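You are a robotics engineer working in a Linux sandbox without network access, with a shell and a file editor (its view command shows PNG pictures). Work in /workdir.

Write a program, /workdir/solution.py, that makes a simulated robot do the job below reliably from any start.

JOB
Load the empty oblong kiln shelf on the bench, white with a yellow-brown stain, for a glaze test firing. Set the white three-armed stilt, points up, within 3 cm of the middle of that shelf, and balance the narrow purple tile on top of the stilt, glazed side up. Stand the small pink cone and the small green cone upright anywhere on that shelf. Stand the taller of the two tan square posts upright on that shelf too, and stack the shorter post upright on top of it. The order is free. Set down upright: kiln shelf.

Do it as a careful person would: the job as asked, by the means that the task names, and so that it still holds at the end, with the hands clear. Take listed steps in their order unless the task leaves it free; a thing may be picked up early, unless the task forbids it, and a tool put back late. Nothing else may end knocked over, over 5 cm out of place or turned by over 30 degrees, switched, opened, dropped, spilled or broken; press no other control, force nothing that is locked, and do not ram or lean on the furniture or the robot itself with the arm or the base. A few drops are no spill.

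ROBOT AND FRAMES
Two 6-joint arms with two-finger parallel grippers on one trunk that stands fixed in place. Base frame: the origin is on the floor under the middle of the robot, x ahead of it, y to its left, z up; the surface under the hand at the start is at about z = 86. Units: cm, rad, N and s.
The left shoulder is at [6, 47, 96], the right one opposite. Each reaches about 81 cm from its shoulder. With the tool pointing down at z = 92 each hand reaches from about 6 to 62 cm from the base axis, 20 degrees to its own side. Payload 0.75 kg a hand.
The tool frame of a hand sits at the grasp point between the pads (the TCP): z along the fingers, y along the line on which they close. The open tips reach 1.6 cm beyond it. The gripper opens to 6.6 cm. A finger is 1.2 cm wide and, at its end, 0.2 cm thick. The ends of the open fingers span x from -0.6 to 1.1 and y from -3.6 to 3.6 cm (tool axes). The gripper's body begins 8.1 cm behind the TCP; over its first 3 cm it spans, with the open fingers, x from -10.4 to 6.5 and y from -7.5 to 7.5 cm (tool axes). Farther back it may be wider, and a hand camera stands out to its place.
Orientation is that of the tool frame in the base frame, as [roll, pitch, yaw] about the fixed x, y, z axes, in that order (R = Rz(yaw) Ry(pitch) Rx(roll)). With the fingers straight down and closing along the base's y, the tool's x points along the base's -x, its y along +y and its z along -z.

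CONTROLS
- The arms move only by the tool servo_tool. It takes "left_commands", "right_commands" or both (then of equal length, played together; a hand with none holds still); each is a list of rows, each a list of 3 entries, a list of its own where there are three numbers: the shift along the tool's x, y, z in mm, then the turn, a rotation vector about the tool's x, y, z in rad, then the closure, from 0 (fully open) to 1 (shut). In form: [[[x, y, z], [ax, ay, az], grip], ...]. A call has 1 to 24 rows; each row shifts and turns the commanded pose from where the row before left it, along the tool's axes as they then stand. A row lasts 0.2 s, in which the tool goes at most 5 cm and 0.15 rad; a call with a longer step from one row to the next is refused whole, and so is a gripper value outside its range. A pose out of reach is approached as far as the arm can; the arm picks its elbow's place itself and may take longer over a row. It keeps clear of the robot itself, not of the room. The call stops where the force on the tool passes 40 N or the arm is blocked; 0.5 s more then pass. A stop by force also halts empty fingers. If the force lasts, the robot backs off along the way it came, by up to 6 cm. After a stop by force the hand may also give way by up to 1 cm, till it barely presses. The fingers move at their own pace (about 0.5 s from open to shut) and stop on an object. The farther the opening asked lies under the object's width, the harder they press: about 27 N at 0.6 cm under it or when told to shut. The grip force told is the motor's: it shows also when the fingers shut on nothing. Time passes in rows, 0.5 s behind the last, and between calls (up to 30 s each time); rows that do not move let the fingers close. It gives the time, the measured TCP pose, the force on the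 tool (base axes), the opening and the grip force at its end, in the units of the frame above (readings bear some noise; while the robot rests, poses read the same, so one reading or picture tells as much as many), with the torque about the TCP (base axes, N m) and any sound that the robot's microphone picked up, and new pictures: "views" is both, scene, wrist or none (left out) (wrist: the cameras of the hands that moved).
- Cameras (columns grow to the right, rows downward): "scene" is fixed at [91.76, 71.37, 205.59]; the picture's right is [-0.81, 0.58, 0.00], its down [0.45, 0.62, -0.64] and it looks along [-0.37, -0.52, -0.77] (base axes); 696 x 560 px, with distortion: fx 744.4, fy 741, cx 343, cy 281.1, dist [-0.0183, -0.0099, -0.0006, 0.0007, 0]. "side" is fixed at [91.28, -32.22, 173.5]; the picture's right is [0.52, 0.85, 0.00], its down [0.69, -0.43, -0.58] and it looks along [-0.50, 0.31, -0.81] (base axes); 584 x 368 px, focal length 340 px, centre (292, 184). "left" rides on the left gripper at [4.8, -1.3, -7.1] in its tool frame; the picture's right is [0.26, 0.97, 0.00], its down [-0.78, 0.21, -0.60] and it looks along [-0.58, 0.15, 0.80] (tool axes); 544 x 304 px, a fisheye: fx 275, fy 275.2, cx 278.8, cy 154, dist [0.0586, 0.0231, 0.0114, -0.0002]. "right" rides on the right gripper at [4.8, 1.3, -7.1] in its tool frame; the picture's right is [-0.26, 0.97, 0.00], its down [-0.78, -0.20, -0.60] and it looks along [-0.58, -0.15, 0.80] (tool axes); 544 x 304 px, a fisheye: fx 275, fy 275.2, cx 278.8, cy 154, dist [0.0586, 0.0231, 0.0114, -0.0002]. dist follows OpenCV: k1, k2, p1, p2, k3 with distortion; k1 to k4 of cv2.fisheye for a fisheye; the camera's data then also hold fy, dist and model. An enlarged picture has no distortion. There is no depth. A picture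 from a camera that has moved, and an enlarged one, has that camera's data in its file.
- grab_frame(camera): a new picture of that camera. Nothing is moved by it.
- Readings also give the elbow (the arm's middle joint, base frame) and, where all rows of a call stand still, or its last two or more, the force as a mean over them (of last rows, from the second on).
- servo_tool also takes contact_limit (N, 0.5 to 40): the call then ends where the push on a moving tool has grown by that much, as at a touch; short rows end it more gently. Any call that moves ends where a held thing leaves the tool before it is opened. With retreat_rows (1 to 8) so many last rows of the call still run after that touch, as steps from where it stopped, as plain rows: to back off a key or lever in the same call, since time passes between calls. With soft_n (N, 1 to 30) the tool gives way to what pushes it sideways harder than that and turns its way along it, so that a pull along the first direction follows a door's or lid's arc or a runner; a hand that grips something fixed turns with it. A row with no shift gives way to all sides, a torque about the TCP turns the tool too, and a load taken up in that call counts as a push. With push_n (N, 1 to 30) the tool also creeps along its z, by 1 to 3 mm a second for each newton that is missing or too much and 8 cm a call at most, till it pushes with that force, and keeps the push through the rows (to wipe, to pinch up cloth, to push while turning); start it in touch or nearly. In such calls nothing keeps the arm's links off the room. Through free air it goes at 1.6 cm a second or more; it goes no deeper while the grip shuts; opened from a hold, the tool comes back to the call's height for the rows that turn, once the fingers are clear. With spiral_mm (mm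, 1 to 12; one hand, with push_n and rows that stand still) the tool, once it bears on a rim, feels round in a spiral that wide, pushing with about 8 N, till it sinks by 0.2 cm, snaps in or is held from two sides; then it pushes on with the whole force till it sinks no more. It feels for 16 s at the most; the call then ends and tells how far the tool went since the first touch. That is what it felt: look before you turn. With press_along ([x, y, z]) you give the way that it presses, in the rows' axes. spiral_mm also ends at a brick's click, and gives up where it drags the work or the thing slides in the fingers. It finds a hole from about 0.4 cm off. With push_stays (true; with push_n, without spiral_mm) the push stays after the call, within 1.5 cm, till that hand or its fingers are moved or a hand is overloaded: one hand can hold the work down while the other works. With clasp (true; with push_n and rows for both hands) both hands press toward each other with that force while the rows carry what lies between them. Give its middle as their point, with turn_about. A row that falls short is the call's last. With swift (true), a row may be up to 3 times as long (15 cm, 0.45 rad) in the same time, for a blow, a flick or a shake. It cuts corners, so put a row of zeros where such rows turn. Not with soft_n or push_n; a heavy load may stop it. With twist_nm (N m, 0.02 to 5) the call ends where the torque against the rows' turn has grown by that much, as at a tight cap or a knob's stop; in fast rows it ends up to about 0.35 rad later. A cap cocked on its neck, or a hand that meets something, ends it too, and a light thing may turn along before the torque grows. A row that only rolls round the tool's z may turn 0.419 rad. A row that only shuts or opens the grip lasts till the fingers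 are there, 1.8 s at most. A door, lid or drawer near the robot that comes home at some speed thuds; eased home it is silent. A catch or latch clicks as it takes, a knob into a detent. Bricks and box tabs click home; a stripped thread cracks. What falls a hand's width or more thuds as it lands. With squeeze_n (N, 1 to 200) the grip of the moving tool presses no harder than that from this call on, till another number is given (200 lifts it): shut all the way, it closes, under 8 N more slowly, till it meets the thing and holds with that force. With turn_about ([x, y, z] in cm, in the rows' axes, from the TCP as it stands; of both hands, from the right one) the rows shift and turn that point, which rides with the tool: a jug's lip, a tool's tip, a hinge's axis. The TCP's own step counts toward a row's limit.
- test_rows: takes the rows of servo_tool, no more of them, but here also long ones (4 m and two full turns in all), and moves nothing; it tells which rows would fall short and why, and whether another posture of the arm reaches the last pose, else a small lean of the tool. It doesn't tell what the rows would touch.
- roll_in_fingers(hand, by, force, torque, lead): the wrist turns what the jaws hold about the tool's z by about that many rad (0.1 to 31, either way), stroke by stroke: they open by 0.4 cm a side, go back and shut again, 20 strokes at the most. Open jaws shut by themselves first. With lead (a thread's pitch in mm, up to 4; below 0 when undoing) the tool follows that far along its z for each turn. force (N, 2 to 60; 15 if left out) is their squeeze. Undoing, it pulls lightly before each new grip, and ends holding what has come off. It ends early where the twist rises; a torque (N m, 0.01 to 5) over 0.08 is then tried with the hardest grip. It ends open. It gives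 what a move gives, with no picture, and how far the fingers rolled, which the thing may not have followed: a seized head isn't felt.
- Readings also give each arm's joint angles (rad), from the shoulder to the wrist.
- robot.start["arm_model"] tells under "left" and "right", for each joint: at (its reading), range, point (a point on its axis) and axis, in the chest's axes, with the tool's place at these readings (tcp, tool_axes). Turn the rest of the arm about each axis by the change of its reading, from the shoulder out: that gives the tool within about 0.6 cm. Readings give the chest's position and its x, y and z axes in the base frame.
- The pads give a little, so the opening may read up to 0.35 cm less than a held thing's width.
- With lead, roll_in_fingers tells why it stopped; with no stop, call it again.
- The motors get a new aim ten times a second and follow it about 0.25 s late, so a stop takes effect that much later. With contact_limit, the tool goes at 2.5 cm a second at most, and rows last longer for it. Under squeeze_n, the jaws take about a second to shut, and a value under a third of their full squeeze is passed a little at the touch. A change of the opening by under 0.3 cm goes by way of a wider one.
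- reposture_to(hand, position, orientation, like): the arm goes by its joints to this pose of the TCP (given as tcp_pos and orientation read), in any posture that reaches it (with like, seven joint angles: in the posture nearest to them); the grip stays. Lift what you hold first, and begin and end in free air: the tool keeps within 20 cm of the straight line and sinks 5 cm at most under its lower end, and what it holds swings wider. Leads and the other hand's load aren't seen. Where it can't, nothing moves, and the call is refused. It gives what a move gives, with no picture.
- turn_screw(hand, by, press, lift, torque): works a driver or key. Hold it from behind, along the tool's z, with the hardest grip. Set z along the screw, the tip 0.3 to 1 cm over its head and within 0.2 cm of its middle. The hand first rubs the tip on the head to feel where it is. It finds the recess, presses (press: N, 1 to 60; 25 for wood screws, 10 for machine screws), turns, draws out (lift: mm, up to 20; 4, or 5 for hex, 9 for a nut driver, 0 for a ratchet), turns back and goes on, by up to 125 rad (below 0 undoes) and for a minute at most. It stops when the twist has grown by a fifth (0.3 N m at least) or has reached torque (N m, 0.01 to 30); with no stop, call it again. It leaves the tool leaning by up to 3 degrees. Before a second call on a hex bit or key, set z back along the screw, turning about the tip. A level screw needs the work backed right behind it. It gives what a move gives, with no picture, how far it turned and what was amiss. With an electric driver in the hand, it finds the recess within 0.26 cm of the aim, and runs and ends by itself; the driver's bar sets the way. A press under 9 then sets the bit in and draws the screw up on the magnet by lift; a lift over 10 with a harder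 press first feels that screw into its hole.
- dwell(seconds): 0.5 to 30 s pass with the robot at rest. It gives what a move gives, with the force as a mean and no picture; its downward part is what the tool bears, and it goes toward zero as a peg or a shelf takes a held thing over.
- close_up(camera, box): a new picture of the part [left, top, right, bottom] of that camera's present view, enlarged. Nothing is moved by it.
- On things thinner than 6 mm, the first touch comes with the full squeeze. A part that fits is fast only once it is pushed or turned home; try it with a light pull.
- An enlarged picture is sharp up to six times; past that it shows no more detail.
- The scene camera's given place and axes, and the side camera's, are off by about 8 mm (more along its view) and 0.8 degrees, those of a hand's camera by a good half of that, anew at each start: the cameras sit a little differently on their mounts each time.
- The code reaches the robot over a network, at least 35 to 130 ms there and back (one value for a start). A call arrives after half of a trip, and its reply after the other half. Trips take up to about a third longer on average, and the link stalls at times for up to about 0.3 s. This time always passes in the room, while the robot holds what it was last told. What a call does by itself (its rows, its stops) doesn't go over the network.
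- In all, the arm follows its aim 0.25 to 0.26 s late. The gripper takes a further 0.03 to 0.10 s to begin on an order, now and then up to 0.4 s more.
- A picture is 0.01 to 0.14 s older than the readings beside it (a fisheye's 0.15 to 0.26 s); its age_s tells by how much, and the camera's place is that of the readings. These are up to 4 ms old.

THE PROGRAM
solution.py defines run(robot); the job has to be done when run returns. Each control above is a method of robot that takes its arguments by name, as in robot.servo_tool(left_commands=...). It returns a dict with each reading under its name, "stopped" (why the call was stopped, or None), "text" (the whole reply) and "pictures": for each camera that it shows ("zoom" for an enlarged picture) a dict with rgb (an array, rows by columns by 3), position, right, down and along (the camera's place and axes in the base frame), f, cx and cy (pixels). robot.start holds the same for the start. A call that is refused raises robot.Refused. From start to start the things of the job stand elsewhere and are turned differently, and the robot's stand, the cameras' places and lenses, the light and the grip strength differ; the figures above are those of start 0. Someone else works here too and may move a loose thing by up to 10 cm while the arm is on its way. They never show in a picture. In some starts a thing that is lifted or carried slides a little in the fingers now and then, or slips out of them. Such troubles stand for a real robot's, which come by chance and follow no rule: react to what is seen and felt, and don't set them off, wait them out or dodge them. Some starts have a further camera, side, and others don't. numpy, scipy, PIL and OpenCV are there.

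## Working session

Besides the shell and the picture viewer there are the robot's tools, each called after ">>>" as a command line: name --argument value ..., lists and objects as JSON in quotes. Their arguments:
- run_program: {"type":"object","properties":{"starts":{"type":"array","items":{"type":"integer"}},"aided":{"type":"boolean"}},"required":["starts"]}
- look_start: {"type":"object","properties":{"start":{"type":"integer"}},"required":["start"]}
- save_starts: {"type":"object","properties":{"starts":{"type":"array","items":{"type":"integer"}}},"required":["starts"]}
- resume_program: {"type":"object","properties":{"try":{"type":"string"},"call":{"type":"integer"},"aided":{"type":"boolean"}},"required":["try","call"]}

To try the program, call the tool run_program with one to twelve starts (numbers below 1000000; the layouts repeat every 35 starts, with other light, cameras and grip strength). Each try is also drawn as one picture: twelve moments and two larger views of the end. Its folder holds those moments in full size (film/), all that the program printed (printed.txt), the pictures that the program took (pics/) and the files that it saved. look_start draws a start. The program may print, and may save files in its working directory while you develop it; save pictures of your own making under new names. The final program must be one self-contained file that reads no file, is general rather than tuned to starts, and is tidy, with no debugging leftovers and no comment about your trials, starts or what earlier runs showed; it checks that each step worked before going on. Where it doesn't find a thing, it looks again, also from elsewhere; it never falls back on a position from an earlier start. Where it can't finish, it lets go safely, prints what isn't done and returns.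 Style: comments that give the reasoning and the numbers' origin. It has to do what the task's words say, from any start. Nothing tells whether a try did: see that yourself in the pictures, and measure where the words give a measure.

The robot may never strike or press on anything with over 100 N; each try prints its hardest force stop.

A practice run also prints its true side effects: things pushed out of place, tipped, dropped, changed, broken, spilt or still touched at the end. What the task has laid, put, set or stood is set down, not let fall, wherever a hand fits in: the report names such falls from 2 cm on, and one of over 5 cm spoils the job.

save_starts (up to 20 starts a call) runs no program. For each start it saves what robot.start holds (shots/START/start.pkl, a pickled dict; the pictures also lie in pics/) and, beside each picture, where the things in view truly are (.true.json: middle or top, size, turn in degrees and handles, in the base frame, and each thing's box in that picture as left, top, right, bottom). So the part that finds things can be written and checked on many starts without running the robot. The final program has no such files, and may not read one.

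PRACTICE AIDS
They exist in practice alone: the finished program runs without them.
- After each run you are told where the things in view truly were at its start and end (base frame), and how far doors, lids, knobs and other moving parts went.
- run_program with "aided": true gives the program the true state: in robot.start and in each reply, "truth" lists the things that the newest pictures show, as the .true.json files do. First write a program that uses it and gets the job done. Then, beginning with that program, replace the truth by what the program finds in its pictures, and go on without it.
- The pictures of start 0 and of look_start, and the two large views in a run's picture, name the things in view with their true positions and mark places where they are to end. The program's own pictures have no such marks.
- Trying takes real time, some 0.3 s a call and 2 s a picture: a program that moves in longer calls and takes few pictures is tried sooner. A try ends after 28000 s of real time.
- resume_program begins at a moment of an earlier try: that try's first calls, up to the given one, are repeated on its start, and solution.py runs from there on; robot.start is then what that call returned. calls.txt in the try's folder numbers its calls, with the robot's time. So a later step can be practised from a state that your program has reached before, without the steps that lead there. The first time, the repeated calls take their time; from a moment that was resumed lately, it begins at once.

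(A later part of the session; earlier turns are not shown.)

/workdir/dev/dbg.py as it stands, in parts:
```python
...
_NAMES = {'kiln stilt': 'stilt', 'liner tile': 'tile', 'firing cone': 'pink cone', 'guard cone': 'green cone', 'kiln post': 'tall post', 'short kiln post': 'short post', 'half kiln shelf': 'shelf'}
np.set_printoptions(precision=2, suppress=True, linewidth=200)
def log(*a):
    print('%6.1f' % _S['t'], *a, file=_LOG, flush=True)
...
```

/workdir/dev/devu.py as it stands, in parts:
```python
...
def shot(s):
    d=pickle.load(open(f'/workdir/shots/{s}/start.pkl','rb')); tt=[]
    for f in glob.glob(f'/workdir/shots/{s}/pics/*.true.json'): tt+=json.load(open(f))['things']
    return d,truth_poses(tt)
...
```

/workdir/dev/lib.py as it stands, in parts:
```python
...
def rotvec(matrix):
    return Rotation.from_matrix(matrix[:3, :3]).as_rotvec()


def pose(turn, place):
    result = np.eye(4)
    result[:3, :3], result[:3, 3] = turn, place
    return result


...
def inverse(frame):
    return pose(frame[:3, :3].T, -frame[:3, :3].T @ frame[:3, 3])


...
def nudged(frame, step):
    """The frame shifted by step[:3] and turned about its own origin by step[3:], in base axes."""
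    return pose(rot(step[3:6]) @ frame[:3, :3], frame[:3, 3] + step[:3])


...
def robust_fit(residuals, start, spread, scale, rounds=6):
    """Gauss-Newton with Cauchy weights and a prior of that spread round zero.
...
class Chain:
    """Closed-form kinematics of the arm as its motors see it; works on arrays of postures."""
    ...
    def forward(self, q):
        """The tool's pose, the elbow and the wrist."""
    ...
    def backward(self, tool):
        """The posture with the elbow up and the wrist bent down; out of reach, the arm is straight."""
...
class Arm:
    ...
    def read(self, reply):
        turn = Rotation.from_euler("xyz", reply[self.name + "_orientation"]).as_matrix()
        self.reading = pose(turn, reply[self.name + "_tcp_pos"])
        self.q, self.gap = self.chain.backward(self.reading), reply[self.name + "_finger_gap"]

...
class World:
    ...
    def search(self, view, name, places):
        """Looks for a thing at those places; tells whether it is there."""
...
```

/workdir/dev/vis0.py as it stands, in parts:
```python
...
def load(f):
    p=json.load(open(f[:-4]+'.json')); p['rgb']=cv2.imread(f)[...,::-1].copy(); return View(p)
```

```bash
cd /workdir && sed -n 1,140p runs/010_start179/log.txt | cut -c1-190
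```

```text
  17.1    search stilt (30.69 12.29 86.00 y97) 1.1s
  17.1    search tile (38.46 3.70 86.00 y87) 0.6s
  17.1    search pink cone (33.76 3.83 86.00 y61) 2.1s
  17.1    search green cone (38.18 -14.20 86.00 y-147) 0.6s
  17.1    search tall post (39.06 25.32 86.00 y62) 0.5s
  17.1    search short post (28.19 41.93 86.00 y57) 0.4s
  17.1 map 12s shelf (56.59 12.28 86.00 y90) stilt(30.69 12.29 86.00 y97) tile(38.46 3.70 86.00 y87) pink cone(33.76 3.83 86.00 y61) green cone(38.18 -14.20 86.00 y-147) tall post(39.06 25.3
  31.5   gap 6.6 -> 6.59 c16
  38.6   look left v001 c20 was off [-0.61  2.47  0.05] [ 0.25  0.71 -1.78] deg sd 0.02 
  44.0   look left v002 c23 was off [ 0.15 -0.01 -0.02] [0.24 0.09 0.06] deg sd 0.02 
  49.1   look left v003 c26 was off [ 0.02  0.05 -0.07] [-0.08  0.07 -0.06] deg sd 0.02 
  59.4   gap 6.6 -> 6.59 c29
  66.4   look right v004 c33 was off [-0.63  2.69  0.22] [ 1.81 -0.01 -3.09] deg sd 0.02 
  71.7   look right v005 c36 was off [-0.08  0.09  0.07] [ 0.32 -0.03  0.09] deg sd 0.02 
  77.1   look right v006 c39 was off [-0.   -0.19 -0.12] [-0.11 -0.09  0.02] deg sd 0.02 
  86.3   scene v007 c42
  86.3    check short post True q0.98 s1.00 [0. 0. 0.] 0.0
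  86.3    check tall post True q1.00 s1.00 [0. 0. 0.] 0.0
  86.3    check pink cone True q0.94 s1.00 [0. 0. 0.] 0.0
  86.3    check stilt True q0.91 s1.00 [0. 0. 0.] 0.0
  86.3    check green cone True q0.84 s1.00 [0. 0. 0.] 0.0
  86.3    check tile True q1.00 s1.00 [0. 0. 0.] 0.0
  86.3 PLAN stilt 2.3 1s left (30.69 12.29 86.00 y97) -> (56.59 12.28 88.20 y0) lean 28 at [-1.05  1.82  0.43] c42
  97.6   look left v008 c47 was off [0.07 0.11 0.01] [ 0.03 -0.03  0.04] deg sd 0.02 
  97.6    check stilt True q0.98 s1.00 [0.1  0.02 0.  ] 0.3
  97.6    check tile None q0.97 s0.23 [0. 0. 0.] 0.0
  97.6    check pink cone True q0.98 s0.92 [ 0.1  -0.06  0.  ] -0.6
 100.3   gap 3.6 -> 3.61 c48
 101.7   move left [28.01 10.21 91.93] first [0.   0.08 0.07] miss [0.   0.08 0.07] 0.5 deg calls 1 lead [-3. -5.  4.  4. -4.  1.]
 107.5   move left [28.76 10.78 88.17] first [-0.19 -0.1  -0.23] miss [-0.03 -0.13  0.21] 0.4 deg calls 4 lead [ 7. -4. -8. 12.  2. -3.]
 108.3   look left v009 c55 was off [-0.01  0.01 -0.03] [0.06 0.05 0.01] deg sd 0.03 
 108.3    check stilt True q0.96 s0.75 [0.02 0.03 0.  ] 0.1
 108.3    check tile None q0.00 s0.00 [0. 0. 0.] 0.0
 108.3    check pink cone True q0.98 s0.37 [ 0.04 -0.01  0.  ] 1.0
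 116.1   move left [29.13 11.07 86.43] first [ 0.17  0.42 -0.46] miss [0.12 0.06 0.05] 0.1 deg calls 5 lead [-6. -5.  5.  4. -6. -1.]
 117.5   gap 0 -> 1.11 c61
 120.5   move left [29.01 11.   87.88] first [-0.22 -0.32  0.67] miss [-0.08 -0.09  0.13] 0.3 deg calls 2 lead [ -0. -18.   2.   8.  -5.  -4.]
 121.3   look left v010 c65 was off [-0.03 -0.   -0.02] [ 0.06 -0.   -0.15] deg sd 0.04 
 121.3    check tile None q0.00 s0.00 [0. 0. 0.] 0.0
 121.3    check pink cone True q1.00 s0.36 [-0.02  0.   -0.  ] -0.6
 121.3    in hand q0.97 s0.18 u0.60 [-0.16 -0.    0.1 ] [ 2.31 -0.89 -0.01] gap 1.1 (31.00 12.33 87.35 y96 t2.2)
 133.3   follow left 11.0 miss [-0.08  0.2  -1.08] q [ 0.56  0.63  1.17  0.22  0.89 -0.55]
 134.1   look left v011 c70 was off [-0.06  0.02 -0.  ] [-0.09  0.01  0.03] deg sd 0.01 
 134.1    in hand q0.73 s0.14 u0.77 [-0.  0.  0.] [0. 0. 0.] gap 1.1 (56.75 12.12 90.73 y0 t1.1)
 138.0   move left [55.4  14.39 90.1 ] first [ 0.   -0.04 -0.3 ] miss [ 0.02 -0.08 -0.01] 0.2 deg calls 2 lead [ 2. -0.  2. -2. -7. -4.]
 143.4   move left [55.4  14.39 89.1 ] first [-0.25 -0.03 -0.07] miss [0.06 0.   0.38] 0.8 deg calls 4 lead [  5. -18.   9.  -3.  -4.   2.]
 147.6   move left [55.4  14.39 88.54] first [ 0.1   0.18 -0.18] miss [-0.03  0.27 -0.08] 0.5 deg calls 3 lead [ -3. -18.  19.  -3.  -9.  -4.]
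 149.8   gap 3.6 -> 3.58 c80
 152.8   move left [54.78 15.38 94.18] first [ 0.04 -0.34  0.7 ] miss [ 0.04 -0.34  0.7 ] 0.7 deg calls 1 lead [  1. -22.  11.  -5.  -7.   3.]
 153.6   look left v012 c83 was off [-0.01 -0.04 -0.01] [ 0.11  0.03 -0.03] deg sd 0.02 
 153.6    check stilt True q0.84 s0.86 [0.04 0.04 0.  ] 1.6
 162.9   scene v013 c86
 162.9    check stilt True q0.75 s1.00 [0. 0. 0.] 0.0
 162.9    check pink cone True q0.94 s1.00 [0. 0. 0.] 0.0
 162.9    check short post True q0.98 s1.00 [0. 0. 0.] 0.0
 162.9    check tall post True q0.99 s1.00 [0. 0. 0.] 0.0
 162.9    check green cone True q0.84 s1.00 [0. 0. 0.] 0.0
 162.9    check tile True q1.00 s1.00 [0. 0. 0.] 0.0
 162.9 PLAN tile 3.8 0s left (38.46 3.70 86.00 y87) -> (56.37 11.84 89.37 y152) lean 20 at [4.8  0.   0.36] c86
 174.0   look left v014 c91 was off [-0.1   0.03 -0.01] [-0.01  0.01 -0.04] deg sd 0.02 
 174.0    check tile True q1.00 s1.00 [ 0.03 -0.02 -0.  ] 0.1
 174.0    check pink cone None q1.00 s0.28 [0. 0. 0.] 0.0
 177.6   gap 4.3 -> 4.25 c92
 180.4   move left [38.75  9.44 91.86] first [-0.1  -0.15 -0.7 ] miss [-0.01 -0.02 -0.3 ] 0.5 deg calls 2 lead [ 0. -2.  4.  5. -3. -6.]
 182.8   move left [38.72  8.78 88.14] first [-0.19 -0.01 -0.06] miss [-0.19 -0.01 -0.06] 0.4 deg calls 1 lead [ 2. -1.  5.  6.  1. -6.]
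 183.5   look left v015 c97 was off [-0.02 -0.03 -0.02] [-0.04 -0.13  0.03] deg sd 0.03 
 183.5    check tile True q0.98 s1.00 [-0.02 -0.03 -0.  ] 0.1
 183.5    check pink cone None q0.00 s0.00 [0. 0. 0.] 0.0
 186.7   move left [38.68  8.44 86.36] first [ 0.05  0.05 -0.04] miss [ 0.05  0.05 -0.04] 0.2 deg calls 1 lead [ 1. -1.  6.  7. -0. -5.]
 188.1   gap 0 -> 1.8 c99
 191.5   move left [38.63  8.39 88.9 ] first [ 0.14 -0.11  1.03] miss [ 0.08 -0.05  0.25] 0.5 deg calls 2 lead [ -1. -21.   8.  11.  -6.  -6.]
 192.3   look left v016 c103 was off [-0.07  0.   -0.  ] [ 0.05 -0.1   0.09] deg sd 0.03 
 192.3    check pink cone None q0.00 s0.00 [0. 0. 0.] 0.0
 192.3    in hand q0.97 s0.57 u0.84 [-0.07 -0.06 -0.09] [-1.03 -0.16  0.62] gap 1.8 (38.50 3.64 88.32 y87 t0.9)
 200.7   follow left 11.0 miss [ 0.    0.14 -0.86] q [ 0.66  0.59  1.12 -0.05  1.06  0.21]
 201.5   look left v017 c107 was off [ 0.23 -0.02 -0.01] [0.07 0.03 0.01] deg sd 0.02 
 201.5    check stilt None q0.00 s0.07 [0. 0. 0.] 0.0
 201.5    in hand q0.98 s0.49 u0.98 [ 0.01 -0.01 -0.03] [0.05 0.03 0.15] gap 1.8 (56.63 11.64 92.72 y151)
 204.5   move left [52.18 14.12 92.14] first [-0.08 -0.04  0.04] miss [-0.08 -0.04  0.04] 0.5 deg calls 1 lead [  3. -13.  12.  -2.  -7.   3.]
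 205.3   look left v018 c110 was off [0.01 0.01 0.04] [-0.08  0.09  0.02] deg sd 0.02 
 205.3    check stilt None q0.00 s0.10 [0. 0. 0.] 0.0
 205.3    in hand q0.97 s0.48 u0.98 [ 0. -0. -0.] [ 0.05  0.01 -0.03] gap 1.8 (56.49 11.91 91.80 y152)
 212.3   move left [52.18 14.13 90.13] first [-0.01  0.04 -0.35] miss [ 0.22 -0.02  0.24] 0.5 deg calls 4 lead [-1. -5. -7.  7.  3. -5.]
 216.4   move left [52.18 14.13 89.57] first [ 0.12  0.03 -0.24] miss [-0.16  0.19 -0.17] 0.4 deg calls 3 lead [-3. -7. 11.  5. -6. -8.]
 218.3   gap 4.3 -> 4.29 c118
 221.3   move left [51.5  14.44 95.25] first [-0.02 -0.08  0.94] miss [-0.02 -0.08  0.94] 1.0 deg calls 1 lead [ -2. -20.  11.   6.  -6.  -8.]
 222.1   look left v019 c121 was off [-0.   -0.03  0.  ] [0.07 0.03 0.  ] deg sd 0.02 
 222.1    check tile True q0.93 s1.00 [-0.12 -0.    0.  ] 0.1
 232.8   scene v020 c125
 232.8    check tile True q0.92 s1.00 [0. 0. 0.] 0.0
 232.8    check pink cone True q0.94 s1.00 [0. 0. 0.] 0.0
 232.8    check short post True q0.98 s1.00 [0. 0. 0.] 0.0
 232.8    check tall post True q0.99 s1.00 [0. 0. 0.] 0.0
 232.8    check green cone True q0.84 s1.00 [0. 0. 0.] 0.0
 232.8 PLAN pink cone 0.7 1s right (33.88 3.76 86.00 y61) -> (49.61 -6.97 88.20 y45) lean 20 at [0.   0.   0.36] c125
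 243.3   look right v021 c129 was off [-0.01  0.04  0.08] [ 0.03  0.06 -0.02] deg sd 0.02 
 243.3    check pink cone True q0.99 s1.00 [-0.08  0.06 -0.  ] -0.0
 246.2   gap 5.0 -> 5.01 c130
 247.6   move right [33.1   2.54 94.65] first [ 0.11  0.02 -0.31] miss [ 0.11  0.02 -0.31] 0.4 deg calls 1 lead [-1.  8. -5. -0.  3.  1.]
 250.6   move right [33.65  3.55 88.14] first [-0.03 -0.09 -0.07] miss [-0.03 -0.09 -0.07] 0.2 deg calls 1 lead [-2.  7. -4.  3.  4. -1.]
 251.4   look right v022 c134 was off [-0.02  0.03  0.05] [-0.11 -0.08 -0.07] deg sd 0.02 
 251.4    check pink cone True q0.97 s1.00 [ 0.01  0.04 -0.  ] -0.2
 259.3   move right [33.81  3.86 86.36] first [ 0.15 -0.09  0.01] miss [-0.06  0.04  0.14] 0.3 deg calls 5 lead [-5. -1. -1. -5. -3. -2.]
 260.8   gap 0 -> 2.49 c140
 263.8   move right [33.88  3.83 87.72] first [-0.09  0.24  0.49] miss [-0.09  0.1   0.13] 0.2 deg calls 2 lead [-2. -7. -7.  1.  1.  3.]
 264.6   look right v023 c144 was off [ 0.01  0.01 -0.02] [-0.03 -0.   -0.01] deg sd 0.02 
 264.6    in hand q0.99 s0.74 u0.68 [-0.01 -0.07 -0.08] [-0.28 -2.09 -0.11] gap 2.49 (34.03 3.74 87.53 y61 t2.1)
 269.5   follow right 11.0 miss [ 0.05 -0.1  -0.78] q [ 0.7   0.62  1.15  0.02  1.07 -0.15]
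 270.4   look right v024 c147 was off [ 0.05 -0.05 -0.11] [ 0.06 -0.19  0.17] deg sd 0.02 
 270.4    check green cone None q0.00 s0.00 [0. 0. 0.] 0.0
 270.4    in hand q0.99 s0.72 u0.94 [ 0.07 -0.01 -0.07] [-0.28  5.87  1.29] gap 2.49 (49.60 -6.99 90.50 y44 t4.8)
 274.8   move right [49.67 -6.9  89.81] first [-0.08  0.06  0.54] miss [-0.    0.01  0.18] 0.2 deg calls 2 lead [-0. -5. -8. -5.  4.  2.]
 279.1   move right [49.67 -6.9  88.81] first [-0.06 -0.1  -0.76] miss [ 0.04 -0.11 -0.06] 0.4 deg calls 3 lead [ -2.   6.  -4. -11.   1.   4.]
 283.5   move right [49.67 -6.9  88.25] first [ 0.02 -0.09 -0.16] miss [-0.01 -0.08 -0.15] 0.2 deg calls 3 lead [ -3.  11.  -2. -15.   2.   9.]
 284.9   gap 3.5 -> 3.48 c156
 289.9   move right [48.58 -8.28 96.85] first [-0.16  0.36  1.22] miss [-0.24  0.29  0.28] 0.6 deg calls 2 lead [ 6. -9.  2. -9. -7.  3.]
 290.7   look right v025 c160 was off [-0.03 -0.01  0.01] [-0.03  0.05 -0.05] deg sd 0.02 
 290.7    check green cone None q0.00 s0.00 [0. 0. 0.] 0.0
 290.7    check pink cone True q0.99 s1.00 [0.04 0.05 0.  ] 0.8
 301.4   scene v026 c164
 301.4    check tile True q0.92 s1.00 [0. 0. 0.] 0.0
 301.4    check pink cone True q0.92 s1.00 [0. 0. 0.] 0.0
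 301.4    check short post True q0.97 s1.00 [0. 0. 0.] 0.0
 301.4    check tall post True q0.99 s1.00 [0. 0. 0.] 0.0
 301.4    check green cone True q0.84 s1.00 [0. 0. 0.] 0.0
 301.4 PLAN green cone 4.3 2s right (38.18 -14.20 86.00 y-147) -> (61.86 -6.96 88.20 y-60) lean 41 at [0.   0.   0.51] c164
 312.9   look right v027 c169 was off [0.04 0.09 0.08] [ 0.26 -0.07  0.05] deg sd 0.01 
 312.9    check green cone True q0.98 s1.00 [ 0.09 -0.04  0.  ] -0.6
 312.9    check pink cone True q0.95 s0.32 [0.03 0.   0.  ] 0.5
 316.0   gap 5.8 -> 5.81 c170
 318.8   move right [ 36.63 -11.68  94.65] first [-0.03 -0.41 -0.72] miss [-0.09 -0.16 -0.21] 0.7 deg calls 2 lead [-0.  6.  6. -3.  6. -3.]
 321.8   move right [ 37.93 -13.72  88.2 ] first [ 0.15  0.01 -0.06] miss [ 0.15  0.01 -0.06] 0.5 deg calls 1 lead [-2.  9.  3. -6.  5.  3.]
 322.6   look right v028 c175 was off [ 0.   -0.01  0.01] [0.09 0.01 0.  ] deg sd 0.02 
 322.6    check green cone True q0.97 s1.00 [ 0.05 -0.09  0.  ] -0.3
 322.6    check pink cone None q0.00 s0.00 [0. 0. 0.] 0.0
 330.8   move right [ 38.31 -14.34  86.51] first [0.09 0.14 0.03] miss [-0.05  0.14  0.13] 0.4 deg calls 5 lead [  3.   1.  -8.   2.  -3. -10.]
 332.8   gap 0 -> 3.27 c181
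 334.6   move right [ 38.36 -14.47  87.89] first [-0.06 -0.22  0.19] miss [-0.06 -0.22  0.19] 0.9 deg calls 1 lead [ 2. -1. -8.  0.  6. -2.]
 335.4   look right v029 c184 was off [-0.03 -0.03  0.04] [0.03 0.02 0.02] deg sd 0.02 
 335.4    check pink cone None q0.00 s0.00 [0. 0. 0.] 0.0
```

```bash
cd /workdir/dev && cat > fr1.py <<'E'
from devu import *
import matplotlib
E
python -c "import matplotlib" 2>&1; cat > fr1.py <<'E'
from devu import *
d,_=shot(0)
ch={n:Chain(d['arm_model'][n],d['chest position']) for n in ('left','right')}
print(ch['left'].lengths, ch['left'].zero)
R=[]
for f in sorted(glob.glob('/workdir/runs/0*/joints.pkl')):
    for r in pickle.load(open(f,'rb')):
        r['run']=f.split('/')[-2]; R.append(r)
print(len(R))
pickle.dump(R,open('allj.pkl','wb'))
for r in R:
    if r['run']=='010_start179' and 95<r['t']<225:
        print('%5.1f %s n%2d r%d'%(r['t'],r['arm'][0],r['n'],r['rest']),'%-6s'%(r['held'] or '')[:6],'z%.1f'%r['z'],'q',r['q'][:3],'dq',((r['q']-r['q0'])*1000).round().astype(int),'aim-q',((r['aim']-r['q'])*1000).round().astype(int))
E
python fr1.py
```

```text
Traceback (most recent call last):
  File "<string>", line 1, in <module>
    import matplotlib
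ModuleNotFoundError: No module named 'matplotlib'
[30.58 30.   19.98] [-1.37 -1.57]
2013
 95.6 l n15 r0        z97.3 q [1.27 0.34 1.42] dq [1002  248  -37 -234 -192  897] aim-q [  0   6  -5   7 -10   1]
 96.8 l n 3 r0        z92.0 q [1.27 0.46 1.42] dq [  0 119  -1   0  -8   7] aim-q [ 0  6 -4  6 -2 -6]
101.7 l n 2 r2        z91.9 q [1.27 0.47 1.41] dq [  0   7 -11   5  11  -8] aim-q [-1  1  0  7 -3 -1]
103.9 l n 6 r2        z88.4 q [1.24 0.5  1.49] dq [ -25   25   80  -11 -109   37] aim-q [-1  7 10  6 -7  1]
105.1 l n 1 r2        z88.1 q [1.25 0.5  1.49] dq [ 0  6  4 -1 -5  3] aim-q [ 1  6  5 10 -3 -3]
106.3 l n 1 r2        z88.0 q [1.25 0.5  1.49] dq [0 0 1 2 0 0] aim-q [ 3  5  0 12 -1 -6]
107.5 l n 1 r2        z88.0 q [1.25 0.5  1.49] dq [  0   1  -2   5   1 -10] aim-q [ 5  3 -2  9  1  0]
111.4 l n 5 r2        z86.9 q [1.24 0.52 1.5 ] dq [ -4  10  17  -7 -40  17] aim-q [-1  7 11  6 -6  3]
112.6 l n 1 r2        z86.4 q [1.24 0.52 1.51] dq [-3  5 12 -3 -6  4] aim-q [-3  6  9  5 -6  1]
113.8 l n 1 r2        z86.4 q [1.24 0.52 1.51] dq [0 0 0 0 0 0] aim-q [-4  5 10  4 -7  1]
115.0 l n 1 r2        z86.4 q [1.24 0.52 1.51] dq [0 0 0 0 0 0] aim-q [-6  4 11  3 -7  1]
116.1 l n 1 r2        z86.4 q [1.24 0.52 1.51] dq [0 0 0 0 0 0] aim-q [-8  3 11  2 -8  1]
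119.3 l n 4 r2 stilt  z87.2 q [1.23 0.52 1.5 ] dq [ -1  -9 -13   3  33 -16] aim-q [  2 -38  -6   9   0  -6]
120.5 l n 1 r2 stilt  z87.7 q [1.24 0.51 1.49] dq [ 5 -9 -6  0  6 -2] aim-q [  2 -40  -4  11  -3  -6]
125.9 l n14 r1 stilt  z90.3 q [1.06 0.38 1.61] dq [-180 -131  121  -50 -326 -641] aim-q [ -3 -33   8   7  -4 -10]
129.5 l n14 r1 stilt  z91.3 q [0.8  0.39 1.57] dq [-264    8  -47  287 -273 -940] aim-q [-2  4 -3  2 -5 -6]
133.3 l n14 r2 stilt  z91.2 q [0.56 0.63 1.17] dq [ -240   239  -397   478   164 -1050] aim-q [-3  4 -3  6 -1 -9]
136.8 l n 3 r2 stilt  z90.4 q [0.55 0.64 1.16] dq [-2  8  5  1  4 -5] aim-q [-1  6  9 -3 -5 -1]
138.0 l n 1 r2 stilt  z90.1 q [0.55 0.64 1.17] dq [ 1  4  2 -3 -3  3] aim-q [ 1  6  7 -5 -5 -2]
139.8 l n 4 r2 stilt  z89.2 q [0.55 0.66 1.17] dq [  0  15   6   0 -26 -14] aim-q [  2   2  17   3 -10   0]
141.0 l n 1 r2 stilt  z88.8 q [0.55 0.66 1.18] dq [ 0  2  8  4 -3  0] aim-q [ 4 -4 17  1 -8  5]
142.2 l n 1 r2 stilt  z88.7 q [0.56 0.66 1.18] dq [ 1 -1  4  1 -1  0] aim-q [ 4 -8 14 -2 -5 10]
143.4 l n 1 r2 stilt  z88.7 q [0.56 0.66 1.18] dq [ 1  1 -2 -3  3 17] aim-q [  3 -13  15  -1  -6  -2]
145.2 l n 4 r2 stilt  z88.7 q [0.56 0.66 1.19] dq [  2  -1   3   3  -7 -15] aim-q [  4 -11  20  -2 -12  -1]
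146.4 l n 1 r2 stilt  z88.7 q [0.56 0.66 1.18] dq [ 0  1 -1  1  1 -2] aim-q [  2 -12  26  -3 -18   0]
147.6 l n 1 r2 stilt  z88.6 q [0.56 0.66 1.19] dq [  1   0   5  -3 -15   9] aim-q [ -2 -12  26  -1  -9  -8]
152.8 l n10 r2        z93.5 q [0.54 0.57 1.18] dq [-15 -89 -11 -13 114  12] aim-q [  0 -45   2  -7  -4   7]
158.5 l n15 r0        z114.6 q [ 0.54 -0.27  1.52] dq [  -2 -846  347 -206  909  545] aim-q [  1 -10  -4  -6  14   5]
162.9 l n19 r0        z114.0 q [-1.02 -0.25  1.52] dq [-1559    17     4    16     7    -8] aim-q [ 19   1 -20 -22   7  14]
167.8 l n17 r1        z107.1 q [-0.12  0.02  1.48] dq [ 895  271  -37  141 -418 -457] aim-q [ 8  3 -8 -9 -4  3]
171.8 l n17 r0        z98.8 q [0.78 0.3  1.43] dq [ 909  282  -54  115 -418 -443] aim-q [ 1  5 -3  9 -1 -9]
173.2 l n 4 r0        z92.8 q [0.78 0.42 1.43] dq [  1 118  -4   2   1  -7] aim-q [ 0  6  1  7 -1 -2]
179.2 l n 3 r2        z92.6 q [0.78 0.42 1.42] dq [-2  6 -4 -3  7  5] aim-q [-2  3  0  9 -2  0]
180.4 l n 1 r2        z92.2 q [0.78 0.43 1.42] dq [-1 10 -2 11  0  0] aim-q [-2  7 -2  7  0 -5]
182.8 l n 7 r2        z88.2 q [0.79 0.5  1.45] dq [  9  64  34  14 -94 -28] aim-q [ 4  6 11  9  0 -8]
186.7 l n 6 r2        z86.4 q [0.8  0.53 1.46] dq [ 11  23  22  11 -41 -10] aim-q [ 2  6 12 10 -3 -7]
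190.3 l n 6 r2 tile   z87.9 q [0.8  0.51 1.43] dq [  1 -15 -36 -22  66  26] aim-q [  1 -42   0   8   0  -4]
191.5 l n 1 r2 tile   z88.6 q [0.8  0.5  1.43] dq [  0 -14  -2   0   4   0] aim-q [  1 -43   2  10  -5  -4]
196.9 l n14 r1 tile   z90.6 q [0.71 0.48 1.39] dq [ -85  -26  -23 -142  -66  545] aim-q [ 1 -1 -1  8 -6 -1]
200.7 l n14 r2 tile   z93.0 q [0.66 0.59 1.12] dq [ -47  113 -272 -191  132  592] aim-q [ -3  -6  12   1 -14   5]
204.5 l n 3 r2 tile   z92.1 q [0.66 0.59 1.15] dq [  0  -3  34  -4 -28  16] aim-q [  5 -34  17  -5  -8   5]
208.8 l n 6 r2 tile   z90.5 q [0.67 0.6  1.19] dq [  5   7  43 -11 -56  11] aim-q [ 5  1 16 -6 -7  2]
210.0 l n 1 r2 tile   z90.0 q [0.67 0.61 1.19] dq [  2   5   6 -10  -4  -1] aim-q [3 1 7 3 0 0]
211.2 l n 1 r2 tile   z90.0 q [0.67 0.61 1.19] dq [ 0  1 -1  2  3  0] aim-q [ 3  2  1  7  3 -2]
212.3 l n 1 r2 tile   z89.9 q [0.67 0.61 1.19] dq [ 1  2 -3  6  7  0] aim-q [ 1  1 -2  5  0 -4]
214.0 l n 3 r2 tile   z89.8 q [0.67 0.61 1.19] dq [-1  3 -1  2 -5 -2] aim-q [  0   3   5   2 -12  -3]
215.2 l n 1 r2 tile   z89.8 q [0.67 0.62 1.19] dq [  0   4  -2  -4 -14   2] aim-q [-1  1 12  3 -9 -5]
216.4 l n 1 r2 tile   z89.7 q [0.67 0.62 1.19] dq [0 0 0 0 0 0] aim-q [-1 -2 19  3 -8 -6]
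221.3 l n10 r2        z94.3 q [0.67 0.56 1.13] dq [  2 -59 -56   2 132  -5] aim-q [  0 -45   5   8  -4 -10]
```

```bash
cd /workdir/dev && cat > fr2.py <<'E'
from devu import *
d,_=shot(0)
ch=Chain(d['arm_model']['left'],d['chest position'])
R=pickle.load(open('allj.pkl','rb'))
def geo(q):
    q=q.copy(); q[0]=0; T,e,w=ch.forward(q); s=ch.shoulder
    return e[0]-s[0],w[0]-s[0],T[0,3]-s[0],T[1,3]-s[1]
for j in range(6):
  for s in (1,-1):
    S=[r for r in R if r['way'][j]==s and s*(r['q']-r['q0'])[j]>0.008 and r['rest']>0 and r['q'][2]>0.7 and np.abs(r['aim']-r['q']).max()<0.1 and (r['z']>90.5 or r['held'] is None and r['z']>87)]
    e=np.array([(r['aim']-r['q'])[j] for r in S])*1000
    G=np.array([geo(r['q']) for r in S])
    x={1:G[:,1],2:G[:,1]-G[:,0],4:G[:,2]-G[:,1],3:G[:,3]}.get(j,G[:,1])
    tall=np.array([r['held']=='tall post' for r in S])*1.0; short=np.array([r['held']=='short post' for r in S])*1.0
    A=np.c_[np.ones(len(S)),x-{1:30,2:25}.get(j,0 if j in(3,4) else 30),tall,short]
    w=np.ones(len(S))
    for _ in range(10):
        c=np.linalg.lstsq(A*w[:,None],e*w,rcond=None)[0]; r=e-A@c; w=1/np.sqrt(1+(r/4)**2)
    runs=sorted({(q['run'],q['arm']) for q in S}); per=[np.median([r[i] for i,q in enumerate(S) if (q['run'],q['arm'])==k]) for k in runs]
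    print(j,s,len(S),'x %.0f..%.0f'%(x.min(),x.max()),c,'mad %.1f p90 %.1f'%(np.median(np.abs(r))*1.48,np.percentile(np.abs(r),90)),'per-arm sd %.1f'%np.std(per), np.round(per).astype(int) if j in (1,2) else '')
E
python fr2.py
```

```text
0 1 180 x 21..56 [12.24 -0.4  -0.12 -1.12] mad 6.4 p90 11.4 per-arm sd 6.2 
0 -1 170 x 17..56 [ 8.55 -0.5   0.02 -2.11] mad 5.1 p90 14.5 per-arm sd 6.3 
1 1 321 x 16..56 [ 9.3  -0.28 -2.79 -0.83] mad 5.3 p90 9.4 per-arm sd 3.6 [ 0  2  0  6  5  2  0 -2  0 -4  3  4 -2 -1 -1  9 -1  5 -3  3  1  2 -5 -3 -3 -3  4 -7  1 -5]
1 -1 154 x 17..54 [-10.43  -1.37 -14.47  -7.02] mad 6.1 p90 12.2 per-arm sd 5.4 [ 1  8 -2 -2  3 -5  4 -3  9  1 -2 -4  4 -5 15  1  4 -2 11 -4 -7  9 -3  4  3]
2 1 295 x 21..30 [ 6.51 -0.38  0.98  3.01] mad 5.9 p90 12.4 per-arm sd 4.9 [ -2  -8   2  -5  -5   0   0  -8 -12   3  -1  -3   0   8   2   0   5 -10   1   2  -1 -12   2   4  -1  -5  -1   6   2   0]
2 -1 219 x 25..30 [-10.6    1.23  -1.48  -3.47] mad 7.0 p90 12.8 per-arm sd 5.7 [ -3   1   4  -2   1  -1   4   3   0   0  11   0 -13   5 -10   9  -5  -3  -2   4   9   6   9  -1   1]
3 1 187 x -15..11 [-5.42  0.75  2.35  1.52] mad 12.3 p90 17.0 per-arm sd 8.8 
3 -1 165 x -11..15 [-3.81  0.2  -0.   -4.63] mad 8.0 p90 17.2 per-arm sd 7.4 
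4 1 186 x -7..16 [ 2.3  -0.53 -2.31  2.97] mad 5.4 p90 8.9 per-arm sd 3.7 
4 -1 325 x -10..16 [-3.28 -0.44 -2.12  0.83] mad 5.2 p90 8.7 per-arm sd 3.9 
5 1 205 x 16..56 [ 4.49 -0.02 -1.78  1.31] mad 5.9 p90 11.7 per-arm sd 3.9 
5 -1 226 x 17..56 [ 6.31 -0.36 -0.24 -2.5 ] mad 8.3 p90 13.7 per-arm sd 6.5 
```

```bash
cd /workdir/dev && for s in 0 1 2 3 9 19; do python - <<E
import pickle
d=pickle.load(open('/workdir/shots/$s/start.pkl','rb'))
print([ (d[a+'_tcp_pos'],d[a+'_orientation']) for a in ('left','right')])
E
done; cat > fr3.py <<'E'
from devu import *
from scipy.optimize import least_squares
R=pickle.load(open('allj.pkl','rb'))
bad={'010_start142','010_start290'}
keys=sorted({(r['run'],r['arm']) for r in R if r['run'] not in bad})
D={}
for k in keys:
    d,_=shot(int(k[0].split('start')[1])%35); ch=Chain(d['arm_model'][k[1]],d['chest position'])
    S=[r for r in R if (r['run'],r['arm'])==k and r['q'][2]>0.7 and np.abs(r['aim']-r['q']).max()<0.1 and (r['z']>90.5 or r['held'] is None and r['z']>87) and r['rest']>0]
    if len(S)<15: continue
    q=np.array([r['q'] for r in S]); way=np.array([r['way'] for r in S]); dq=q-np.array([r['q0'] for r in S])
    q0=q.copy(); q0[:,0]=0; T,e,w=ch.forward(q0); s=ch.shoulder
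    D[k]=dict(ch=ch,q=q,way=way,ok=way*dq>0.008,told=ch.forward(np.array([r['aim'] for r in S]))[0],e=e[:,0]-s[0],w=w[:,0]-s[0],t=T[:,0,3]-s[0],ty=(T[:,1,3]-s[1])*ch.mirror,
       m=np.array([{'tall post':1,'short post':.42,'tile':.2}.get(r['held'],0) for r in S]),p0=np.array(d[k[1]+'_tcp_pos']))
def feats(x):
    one=np.ones(len(x['q']))
    g={0:[],1:[x['e'],x['w'],x['t'],x['m']*x['t']],2:[x['w']-x['e'],x['t']-x['w'],x['m']*(x['t']-x['e'])],3:[x['ty']],4:[x['t']-x['w'],x['m']*(x['t']-x['w'])],5:[]}
    return [np.array(g[j]+[x['way'][:,j]*f for f in [one]+g[j]]+([one] if j in(1,2) else [])).T for j in range(6)]
for x in D.values(): x['F']=feats(x); x['E']=np.zeros(6)
def err(x,E):
    P=pose(np.eye(3),x['p0']); return (x['ch'].backward(nudged(P,E)@inverse(P)@x['told'])-x['q'])*1000
for it in range(25):
    C=[]
    for j in range(6):
        A=np.vstack([x['F'][j][x['ok'][:,j]] for x in D.values()]); e=np.concatenate([err(x,x['E'])[x['ok'][:,j],j] for x in D.values()]); w=np.ones(len(e))
        for _ in range(5):
            c=np.linalg.lstsq(A*w[:,None],e*w,rcond=None)[0]; r=e-A@c; w=1/np.sqrt(1+(r/4)**2)
        C.append(c)
        if it in(0,24): print(j,len(e),c,'mad %.1f p90 %.1f'%(np.median(np.abs(r))*1.48,np.percentile(np.abs(r),90)))
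    for x in D.values():
        pred=np.array([x['F'][j]@C[j] for j in range(6)]).T
        x['E']=robust_fit(lambda E:(err(x,E)-pred)[x['ok']],x['E'],[1,1,1,.02,.02,.02],3,2)[0]
for k,x in D.items():
    pred=np.array([x['F'][j]@C[j] for j in range(6)]).T; r=err(x,x['E'])-pred
    print(k,x['E'][:3],x['E'][3:]*1000,'fr',np.array([np.median((r*x['way'])[x['ok'][:,j],j]) for j in range(6)]).round(1))
E
OMP_NUM_THREADS=1 timeout 500 python fr3.py
```

```text
[([30.55, 17.93, 109.48], [3.134, -0.007, 3.14]), ([28.41, -5.72, 109.34], [-3.131, -0.007, -3.141])]
[([29.58, 29.6, 118.39], [3.138, -0.007, 3.14]), ([28.94, -2.32, 109.29], [-3.129, -0.007, -3.139])]
[([39.72, 46.98, 113.62], [3.14, -0.01, -3.14]), ([28.02, -21.68, 114.11], [-3.135, -0.005, -3.14])]
[([30.98, 17.22, 109.44], [3.133, -0.005, 3.14]), ([26.51, -11.79, 109.52], [-3.133, -0.002, 3.141])]
[([28.77, 3.99, 109.3], [3.129, -0.005, 3.14]), ([32.12, -26.79, 111.57], [-3.135, -0.007, -3.14])]
[([34.76, 49.14, 109.59], [3.14, -0.007, -3.142]), ([30.02, -46.94, 115.82], [3.14, -0.007, 3.14])]
0 280 [3.21] mad 5.3 p90 18.0
1 386 [ 0.62 -0.36 -0.73 -0.12 11.57  0.3  -0.23  0.23  0.05 29.72] mad 4.6 p90 9.1
2 421 [  0.32   0.57  -0.03  27.37  -0.72  -0.18   0.06 -11.67] mad 5.8 p90 10.9
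3 284 [-0.3   1.38 -0.18] mad 11.3 p90 17.1
4 423 [-0.46 -0.55  2.83 -0.1   0.01] mad 5.0 p90 8.2
5 353 [1.91] mad 7.5 p90 14.5
0 280 [2.68] mad 1.8 p90 3.6
1 386 [-0.42 -0.06 -0.15 -0.12 13.71  0.35 -0.07  0.06  0.02 -5.74] mad 2.5 p90 4.8
2 421 [-0.12 -0.09 -0.07 13.47 -0.25  0.07  0.   -3.65] mad 4.1 p90 6.8
3 284 [ 0.54  1.17 -0.03] mad 2.4 p90 5.5
4 423 [-0.18 -0.32  3.03  0.01 -0.13] mad 3.9 p90 6.3
5 353 [2.63] mad 4.3 p90 6.6
('009_start1', 'left') [-0.11  0.19  0.41] [-7.45 -9.84  2.08] fr [-0.9 -1.8  1.   0.2  0.8  1. ]
('009_start19', 'left') [-0.06 -0.07  0.54] [  1.89 -15.58   2.3 ] fr [-0.3 -0.2 -1.   0.7  0.1 -0.3]
('009_start26', 'left') [-0.11  0.13  0.87] [-20.2   -8.86  -1.04] fr [ 1.2  1.  -0.5  0.2 -0.7 -0.1]
('009_start26', 'right') [-0.05 -0.1   0.68] [ 13.02 -11.68   1.25] fr [ 0.  -0.9  0.2  0.5  0.1  1.6]
('009_start30', 'left') [-0.04  0.08  0.48] [-11.21 -13.74  -1.41] fr [-0.3  1.   1.2  0.3  1.5  1. ]
('009_start9', 'right') [ 0.01 -0.02  0.5 ] [  9.28 -14.57   0.21] fr [-0.3 -0.2 -0.1 -1.2 -0.6 -1.1]
('010_start105', 'left') [-0.08  0.07  0.75] [-17.28 -10.94   0.92] fr [-0.8 -0.4 -0.8 -2.1 -1.1 -0.9]
('010_start105', 'right') [-0.07 -0.14  1.03] [ 23.87 -12.15   1.32] fr [ 0.8  2.7 -1.2 -0.3  1.4  0.4]
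('010_start179', 'left') [0.05 0.02 0.51] [-11.32 -15.16   1.56] fr [ 0.4  1.3  0.4 -0.4 -0.1  1.4]
('010_start179', 'right') [-0.12 -0.16  0.9 ] [ 21.65 -10.22   1.53] fr [ 0.5  2.4  2.3 -0.7 -1.3 -0.6]
('010_start216', 'left') [0.07 0.09 0.62] [-11.95 -10.96   1.61] fr [ 0.   0.8  0.2  0.3 -0.8  0.4]
('010_start216', 'right') [-0.2  -0.25  1.01] [20.41 -9.47  1.24] fr [-0.2 -0.9 -1.   0.  -0.8  1.2]
('010_start253', 'left') [ 0.01 -0.02  0.7 ] [-13.07 -15.92   2.06] fr [-0.3 -1.4 -1.4  1.1  0.2 -0.7]
('010_start253', 'right') [ 0.07 -0.23  1.04] [ 17.68 -14.86   0.25] fr [ 0.4 -0.   0.2  1.1  1.4 -0.8]
('010_start327', 'left') [-0.01 -0.09  0.4 ] [ -2.3  -15.75   1.7 ] fr [-0.8 -0.2 -0.7 -1.5  1.  -1.3]
('010_start327', 'right') [0.08 0.04 0.54] [  8.   -15.69   0.85] fr [ 0.7  0.  -0.1 -0.7  1.4 -1.7]
('010_start401', 'left') [-0.09  0.09  0.96] [-20.53 -13.86   0.06] fr [-0.2 -0.1 -1.7 -1.5  0.1 -1.1]
('010_start401', 'right') [-0.   -0.07  0.48] [ 14.47 -12.17   0.94] fr [ 0.5 -0.9 -1.5 -1.4 -0.8  0.9]
('010_start438', 'left') [-0.01  0.06  0.63] [-11.01 -13.83   1.11] fr [-0.  -0.9  2.5  1.2 -1.   0.4]
```

```bash
cd /workdir && python - <<'E'
import re,glob,numpy as np
for f in sorted(glob.glob('runs/009*/log.txt')+glob.glob('runs/010*/log.txt')):
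    name=None;k=0
    for l in open(f):
        if 'PLAN' in l: name=l.split('PLAN')[1][:7];k=0
        if 'in hand' in l:
            k+=1
            a,b=[np.array(x.split(),float) for x in re.findall(r'\[(.*?)\]',l)[:2]]
            if np.linalg.norm(a)>0.3 or np.linalg.norm(b)>5 or float(re.search(r'q(\d\.\d+)',l)[1])<0.6: print(f[5:17],name,k,l[:150].rstrip())
E
```

```text
009_start1/l  short  2  441.9    in hand q0.90 s0.74 u0.95 [ 0.08 -0.08 -0.1 ] [3.01 3.92 1.19] gap 3.7 (45.48 30.33 99.82 y-16 t4.9)
009_start19/  green  2  316.5    in hand q0.99 s0.72 u0.97 [ 0.2  -0.04 -0.19] [ 0.81  6.32 -0.26] gap 2.46 (54.33 9.16 90.11 y120 t5.9)
009_start30/  stilt  1  116.5    in hand q0.95 s0.13 u0.38 [-0.01  0.03 -0.3 ] [1.12 0.94 0.5 ] gap 1.07 (29.21 5.82 87.54 y47 t1.7)
009_start30/  tile 3 1  178.2    in hand q0.97 s0.40 u0.65 [-0.31 -0.    0.06] [-0.34 -0.29  1.21] gap 1.8 (34.43 -4.57 88.55 y89 t0.8)
009_start30/  green  2  315.4    in hand q1.00 s0.68 u0.91 [ 0.13  0.01 -0.07] [-0.6   5.67 -0.09] gap 2.5 (50.71 -2.25 90.16 y29 t5.1)
009_start30/  short  2  459.1    in hand q0.91 s0.74 u0.97 [ 0.25 -0.21 -0.26] [ 4.34  2.97 -0.16] gap 3.73 (44.92 27.33 99.50 y61 t6.4)
009_start9/l  stilt  2  183.8    in hand q0.00 s0.00 u0.00 [-0.  0.  0.] [0. 0. 0.] gap 1.09 (73.29 -17.64 90.37 y-135)
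009_start9/l  pink c 1  313.2    in hand q0.99 s0.57 u0.90 [ 0.   -0.08 -0.16] [ 2.05 -4.6   0.73] gap 3.28 (28.51 -19.90 87.51 y-54 t4.9)
010_start105  green  1  191.8    in hand q0.96 s0.55 u0.35 [ 0.23 -0.07 -0.34] [-1.43  5.19 -0.21] gap 2.43 (29.00 -22.04 87.77 y-24 t5.3)
010_start105  green  2  201.0    in hand q0.98 s0.70 u0.62 [ 0.11 -0.04  0.41] [ 1.44 -2.26  0.41] gap 2.48 (56.62 -3.05 89.75 y29 t2.5)
010_start142  pink c 1  257.3    in hand q0.92 s0.45 u0.91 [-0.01  0.03 -0.52] [  5.07 -24.12  -0.75] gap 2.5 (28.71 -22.90 87.86 y-95 t24.8)
010_start179  pink c 2  270.4    in hand q0.99 s0.72 u0.94 [ 0.07 -0.01 -0.07] [-0.28  5.87  1.29] gap 2.49 (49.60 -6.99 90.50 y44 t4.8)
010_start179  green  2  347.1    in hand q0.93 s0.78 u0.87 [ 0.17  0.04 -0.3 ] [1.57 4.05 2.4 ] gap 3.27 (61.38 -7.01 90.16 y-63 t4.3)
010_start216  stilt  1  115.6    in hand q0.55 s0.10 u0.55 [-0. -0.  0.] [0. 0. 0.] gap 1.07 (33.02 18.17 87.33 y1)
010_start216  stilt  2  126.1    in hand q0.52 s0.14 u0.52 [-0. -0.  0.] [0. 0. 0.] gap 1.07 (67.98 12.42 89.95 y-75)
010_start290  pink c 1  324.3    in hand q0.80 s0.82 u0.54 [-0.1  -0.05 -0.21] [-5.14 -8.16  3.21] gap 2.54 (24.16 -6.84 87.48 y109 t9.8)
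010_start290  green  1  390.1    in hand q0.92 s0.74 u0.88 [ 0.11 -0.01 -0.14] [-0.79  4.97  0.11] gap 2.49 (29.96 -25.22 87.51 y146 t5.2)
010_start327  green  2  303.7    in hand q0.99 s0.58 u0.92 [ 0.04 -0.01 -0.03] [-0.14  4.93  1.25] gap 2.45 (64.08 -32.29 90.36 y29 t4.6)
010_start401  pink c 2  134.4    in hand q0.98 s0.68 u0.95 [ 0.27  0.05 -0.22] [-1.47  8.4  -0.01] gap 2.5 (55.55 -8.40 90.07 y-134 t8.6)
010_start401  tall p 1  263.2    in hand q1.00 s0.73 u0.36 [ 0.04  0.34 -0.01] [ 0.2  -1.42  0.07] gap 4.18 (41.26 -0.52 87.60 y-6 t1.5)
010_start438  green  2  325.2    in hand q0.98 s0.68 u0.96 [ 0.28  0.05 -0.28] [-0.95  5.28 -0.23] gap 2.49 (58.62 -9.28 90.54 y-134 t4.3)
```

```bash
cd /workdir/dev && python - <<'E'
s=open('fr3.py').read()
s=s.replace("g={0:[],1:[x['e'],x['w'],x['t'],x['m']*x['t']],2:[x['w']-x['e'],x['t']-x['w'],x['m']*(x['t']-x['e'])],3:[x['ty']],4:[x['t']-x['w'],x['m']*(x['t']-x['w'])],5:[]}",
"g={0:[],1:[x['e'],x['t']-x['e'],x['m']*x['t']],2:[x['t']-x['e'],x['m']*(x['t']-x['e'])],3:[x['ty']],4:[x['t']-x['w'],x['m']*(x['t']-x['w'])],5:[]}")
s=s.replace("+([one] if j in(1,2) else [])","")
s=s.replace("p0=np.array(d[k[1]+'_tcp_pos']))","p0=np.array(d[k[1]+'_tcp_pos']),e0=np.r_[0,0,0,rotvec(np.diag([-1.,1,-1])@Rotation.from_euler('xyz',d[k[1]+'_orientation']).as_matrix().T)])")
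s=s.replace("nudged(P,E)","nudged(P,E+x['e0'])").replace("[1,1,1,.02,.02,.02]","[1,1,1,.003,.003,.003]")
s=s.replace("np.set_printoptions","#").replace("R=pickle","np.set_printoptions(precision=3)\nR=pickle")
open('fr4.py','w').write(s)
E
OMP_NUM_THREADS=1 timeout 500 python fr4.py | tail -25
```

```text
0 280 [2.69] mad 2.0 p90 3.5
1 386 [-0.616 -0.353 -0.114 10.397  0.325  0.105  0.03 ] mad 2.8 p90 5.2
2 421 [-0.174 -0.047  5.146  0.042  0.015] mad 4.0 p90 7.3
3 284 [ 0.444  1.088 -0.063] mad 2.8 p90 5.6
4 423 [-0.209 -0.373  2.968 -0.007 -0.098] mad 3.9 p90 6.2
5 353 [2.556] mad 4.5 p90 6.7
('009_start1', 'left') [-0.103  0.182  0.344] [-2.975 -0.568  0.651] fr [-0.9 -1.8  1.1 -0.1  0.9  1. ]
('009_start19', 'left') [-0.071 -0.075  0.489] [ 3.661 -6.326  1.912] fr [-0.2 -0.1 -1.1  0.8 -0.  -0.2]
('009_start26', 'left') [-0.087  0.151  0.769] [-9.771 -1.708 -1.762] fr [ 1.1  1.5 -0.4 -1.  -0.3 -0. ]
('009_start26', 'right') [-0.038 -0.111  0.623] [ 3.602 -3.168  1.407] fr [ 0.3 -0.9  0.3 -0.1  0.2  1.6]
('009_start30', 'left') [-0.025  0.082  0.397] [-3.164 -4.275 -0.293] fr [-0.3  1.1  1.   0.3  1.7  0.9]
('009_start9', 'right') [ 0.005 -0.029  0.456] [ 2.274 -6.261  1.718] fr [-0.2 -0.2 -0.5 -1.1 -0.8 -0.7]
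('010_start105', 'left') [-0.06   0.104  0.636] [-6.906 -0.999 -0.269] fr [-0.9 -0.1 -1.1 -0.8 -1.2 -1. ]
('010_start105', 'right') [-0.032 -0.175  0.876] [10.202 -2.89   0.381] fr [ 0.   1.8 -2.4  0.6  0.6  0.6]
('010_start179', 'left') [0.045 0.027 0.426] [-3.607 -3.953  1.202] fr [ 0.4  1.2 -0.   0.2  0.2  1.5]
('010_start179', 'right') [-0.123 -0.194  0.757] [ 6.591 -2.163 -0.262] fr [ 0.2  1.7  2.7  1.4 -1.7 -0.9]
('010_start216', 'left') [0.065 0.103 0.584] [-3.37  -1.789 -0.182] fr [ 0.2  0.9  0.4  1.2 -0.2  0.1]
('010_start216', 'right') [-0.154 -0.255  0.881] [ 6.286 -1.766  1.046] fr [ 0.1 -0.7 -1.  -0.7 -0.7  1. ]
('010_start253', 'left') [0.028 0.001 0.591] [-5.457 -4.02   0.874] fr [-0.2 -2.4 -1.5  2.4  0.8 -1.8]
('010_start253', 'right') [ 0.083 -0.235  0.909] [ 2.557 -5.346  1.227] fr [ 0.4  0.5  1.3  1.1  0.8 -0.3]
('010_start327', 'left') [-0.022 -0.094  0.378] [ 8.907 -7.096  0.356] fr [-0.7 -0.5 -0.7 -1.6  1.  -1.3]
('010_start327', 'right') [0.076 0.031 0.478] [-1.037 -8.608  0.992] fr [ 0.5 -0.3  0.1 -0.6  1.5 -1.7]
('010_start401', 'left') [-0.031  0.096  0.795] [-6.978 -4.716  0.141] fr [ 0.6 -1.4 -1.1 -1.4 -0.  -0.8]
('010_start401', 'right') [ 0.004 -0.075  0.438] [ 6.804 -3.294  0.437] fr [ 0.9 -1.4 -0.3 -0.5 -0.5  1.3]
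('010_start438', 'left') [-0.008  0.071  0.559] [ 0.481 -2.639 -0.292] fr [-0.4 -1.3  1.9  1.4 -1.2  0.4]
```

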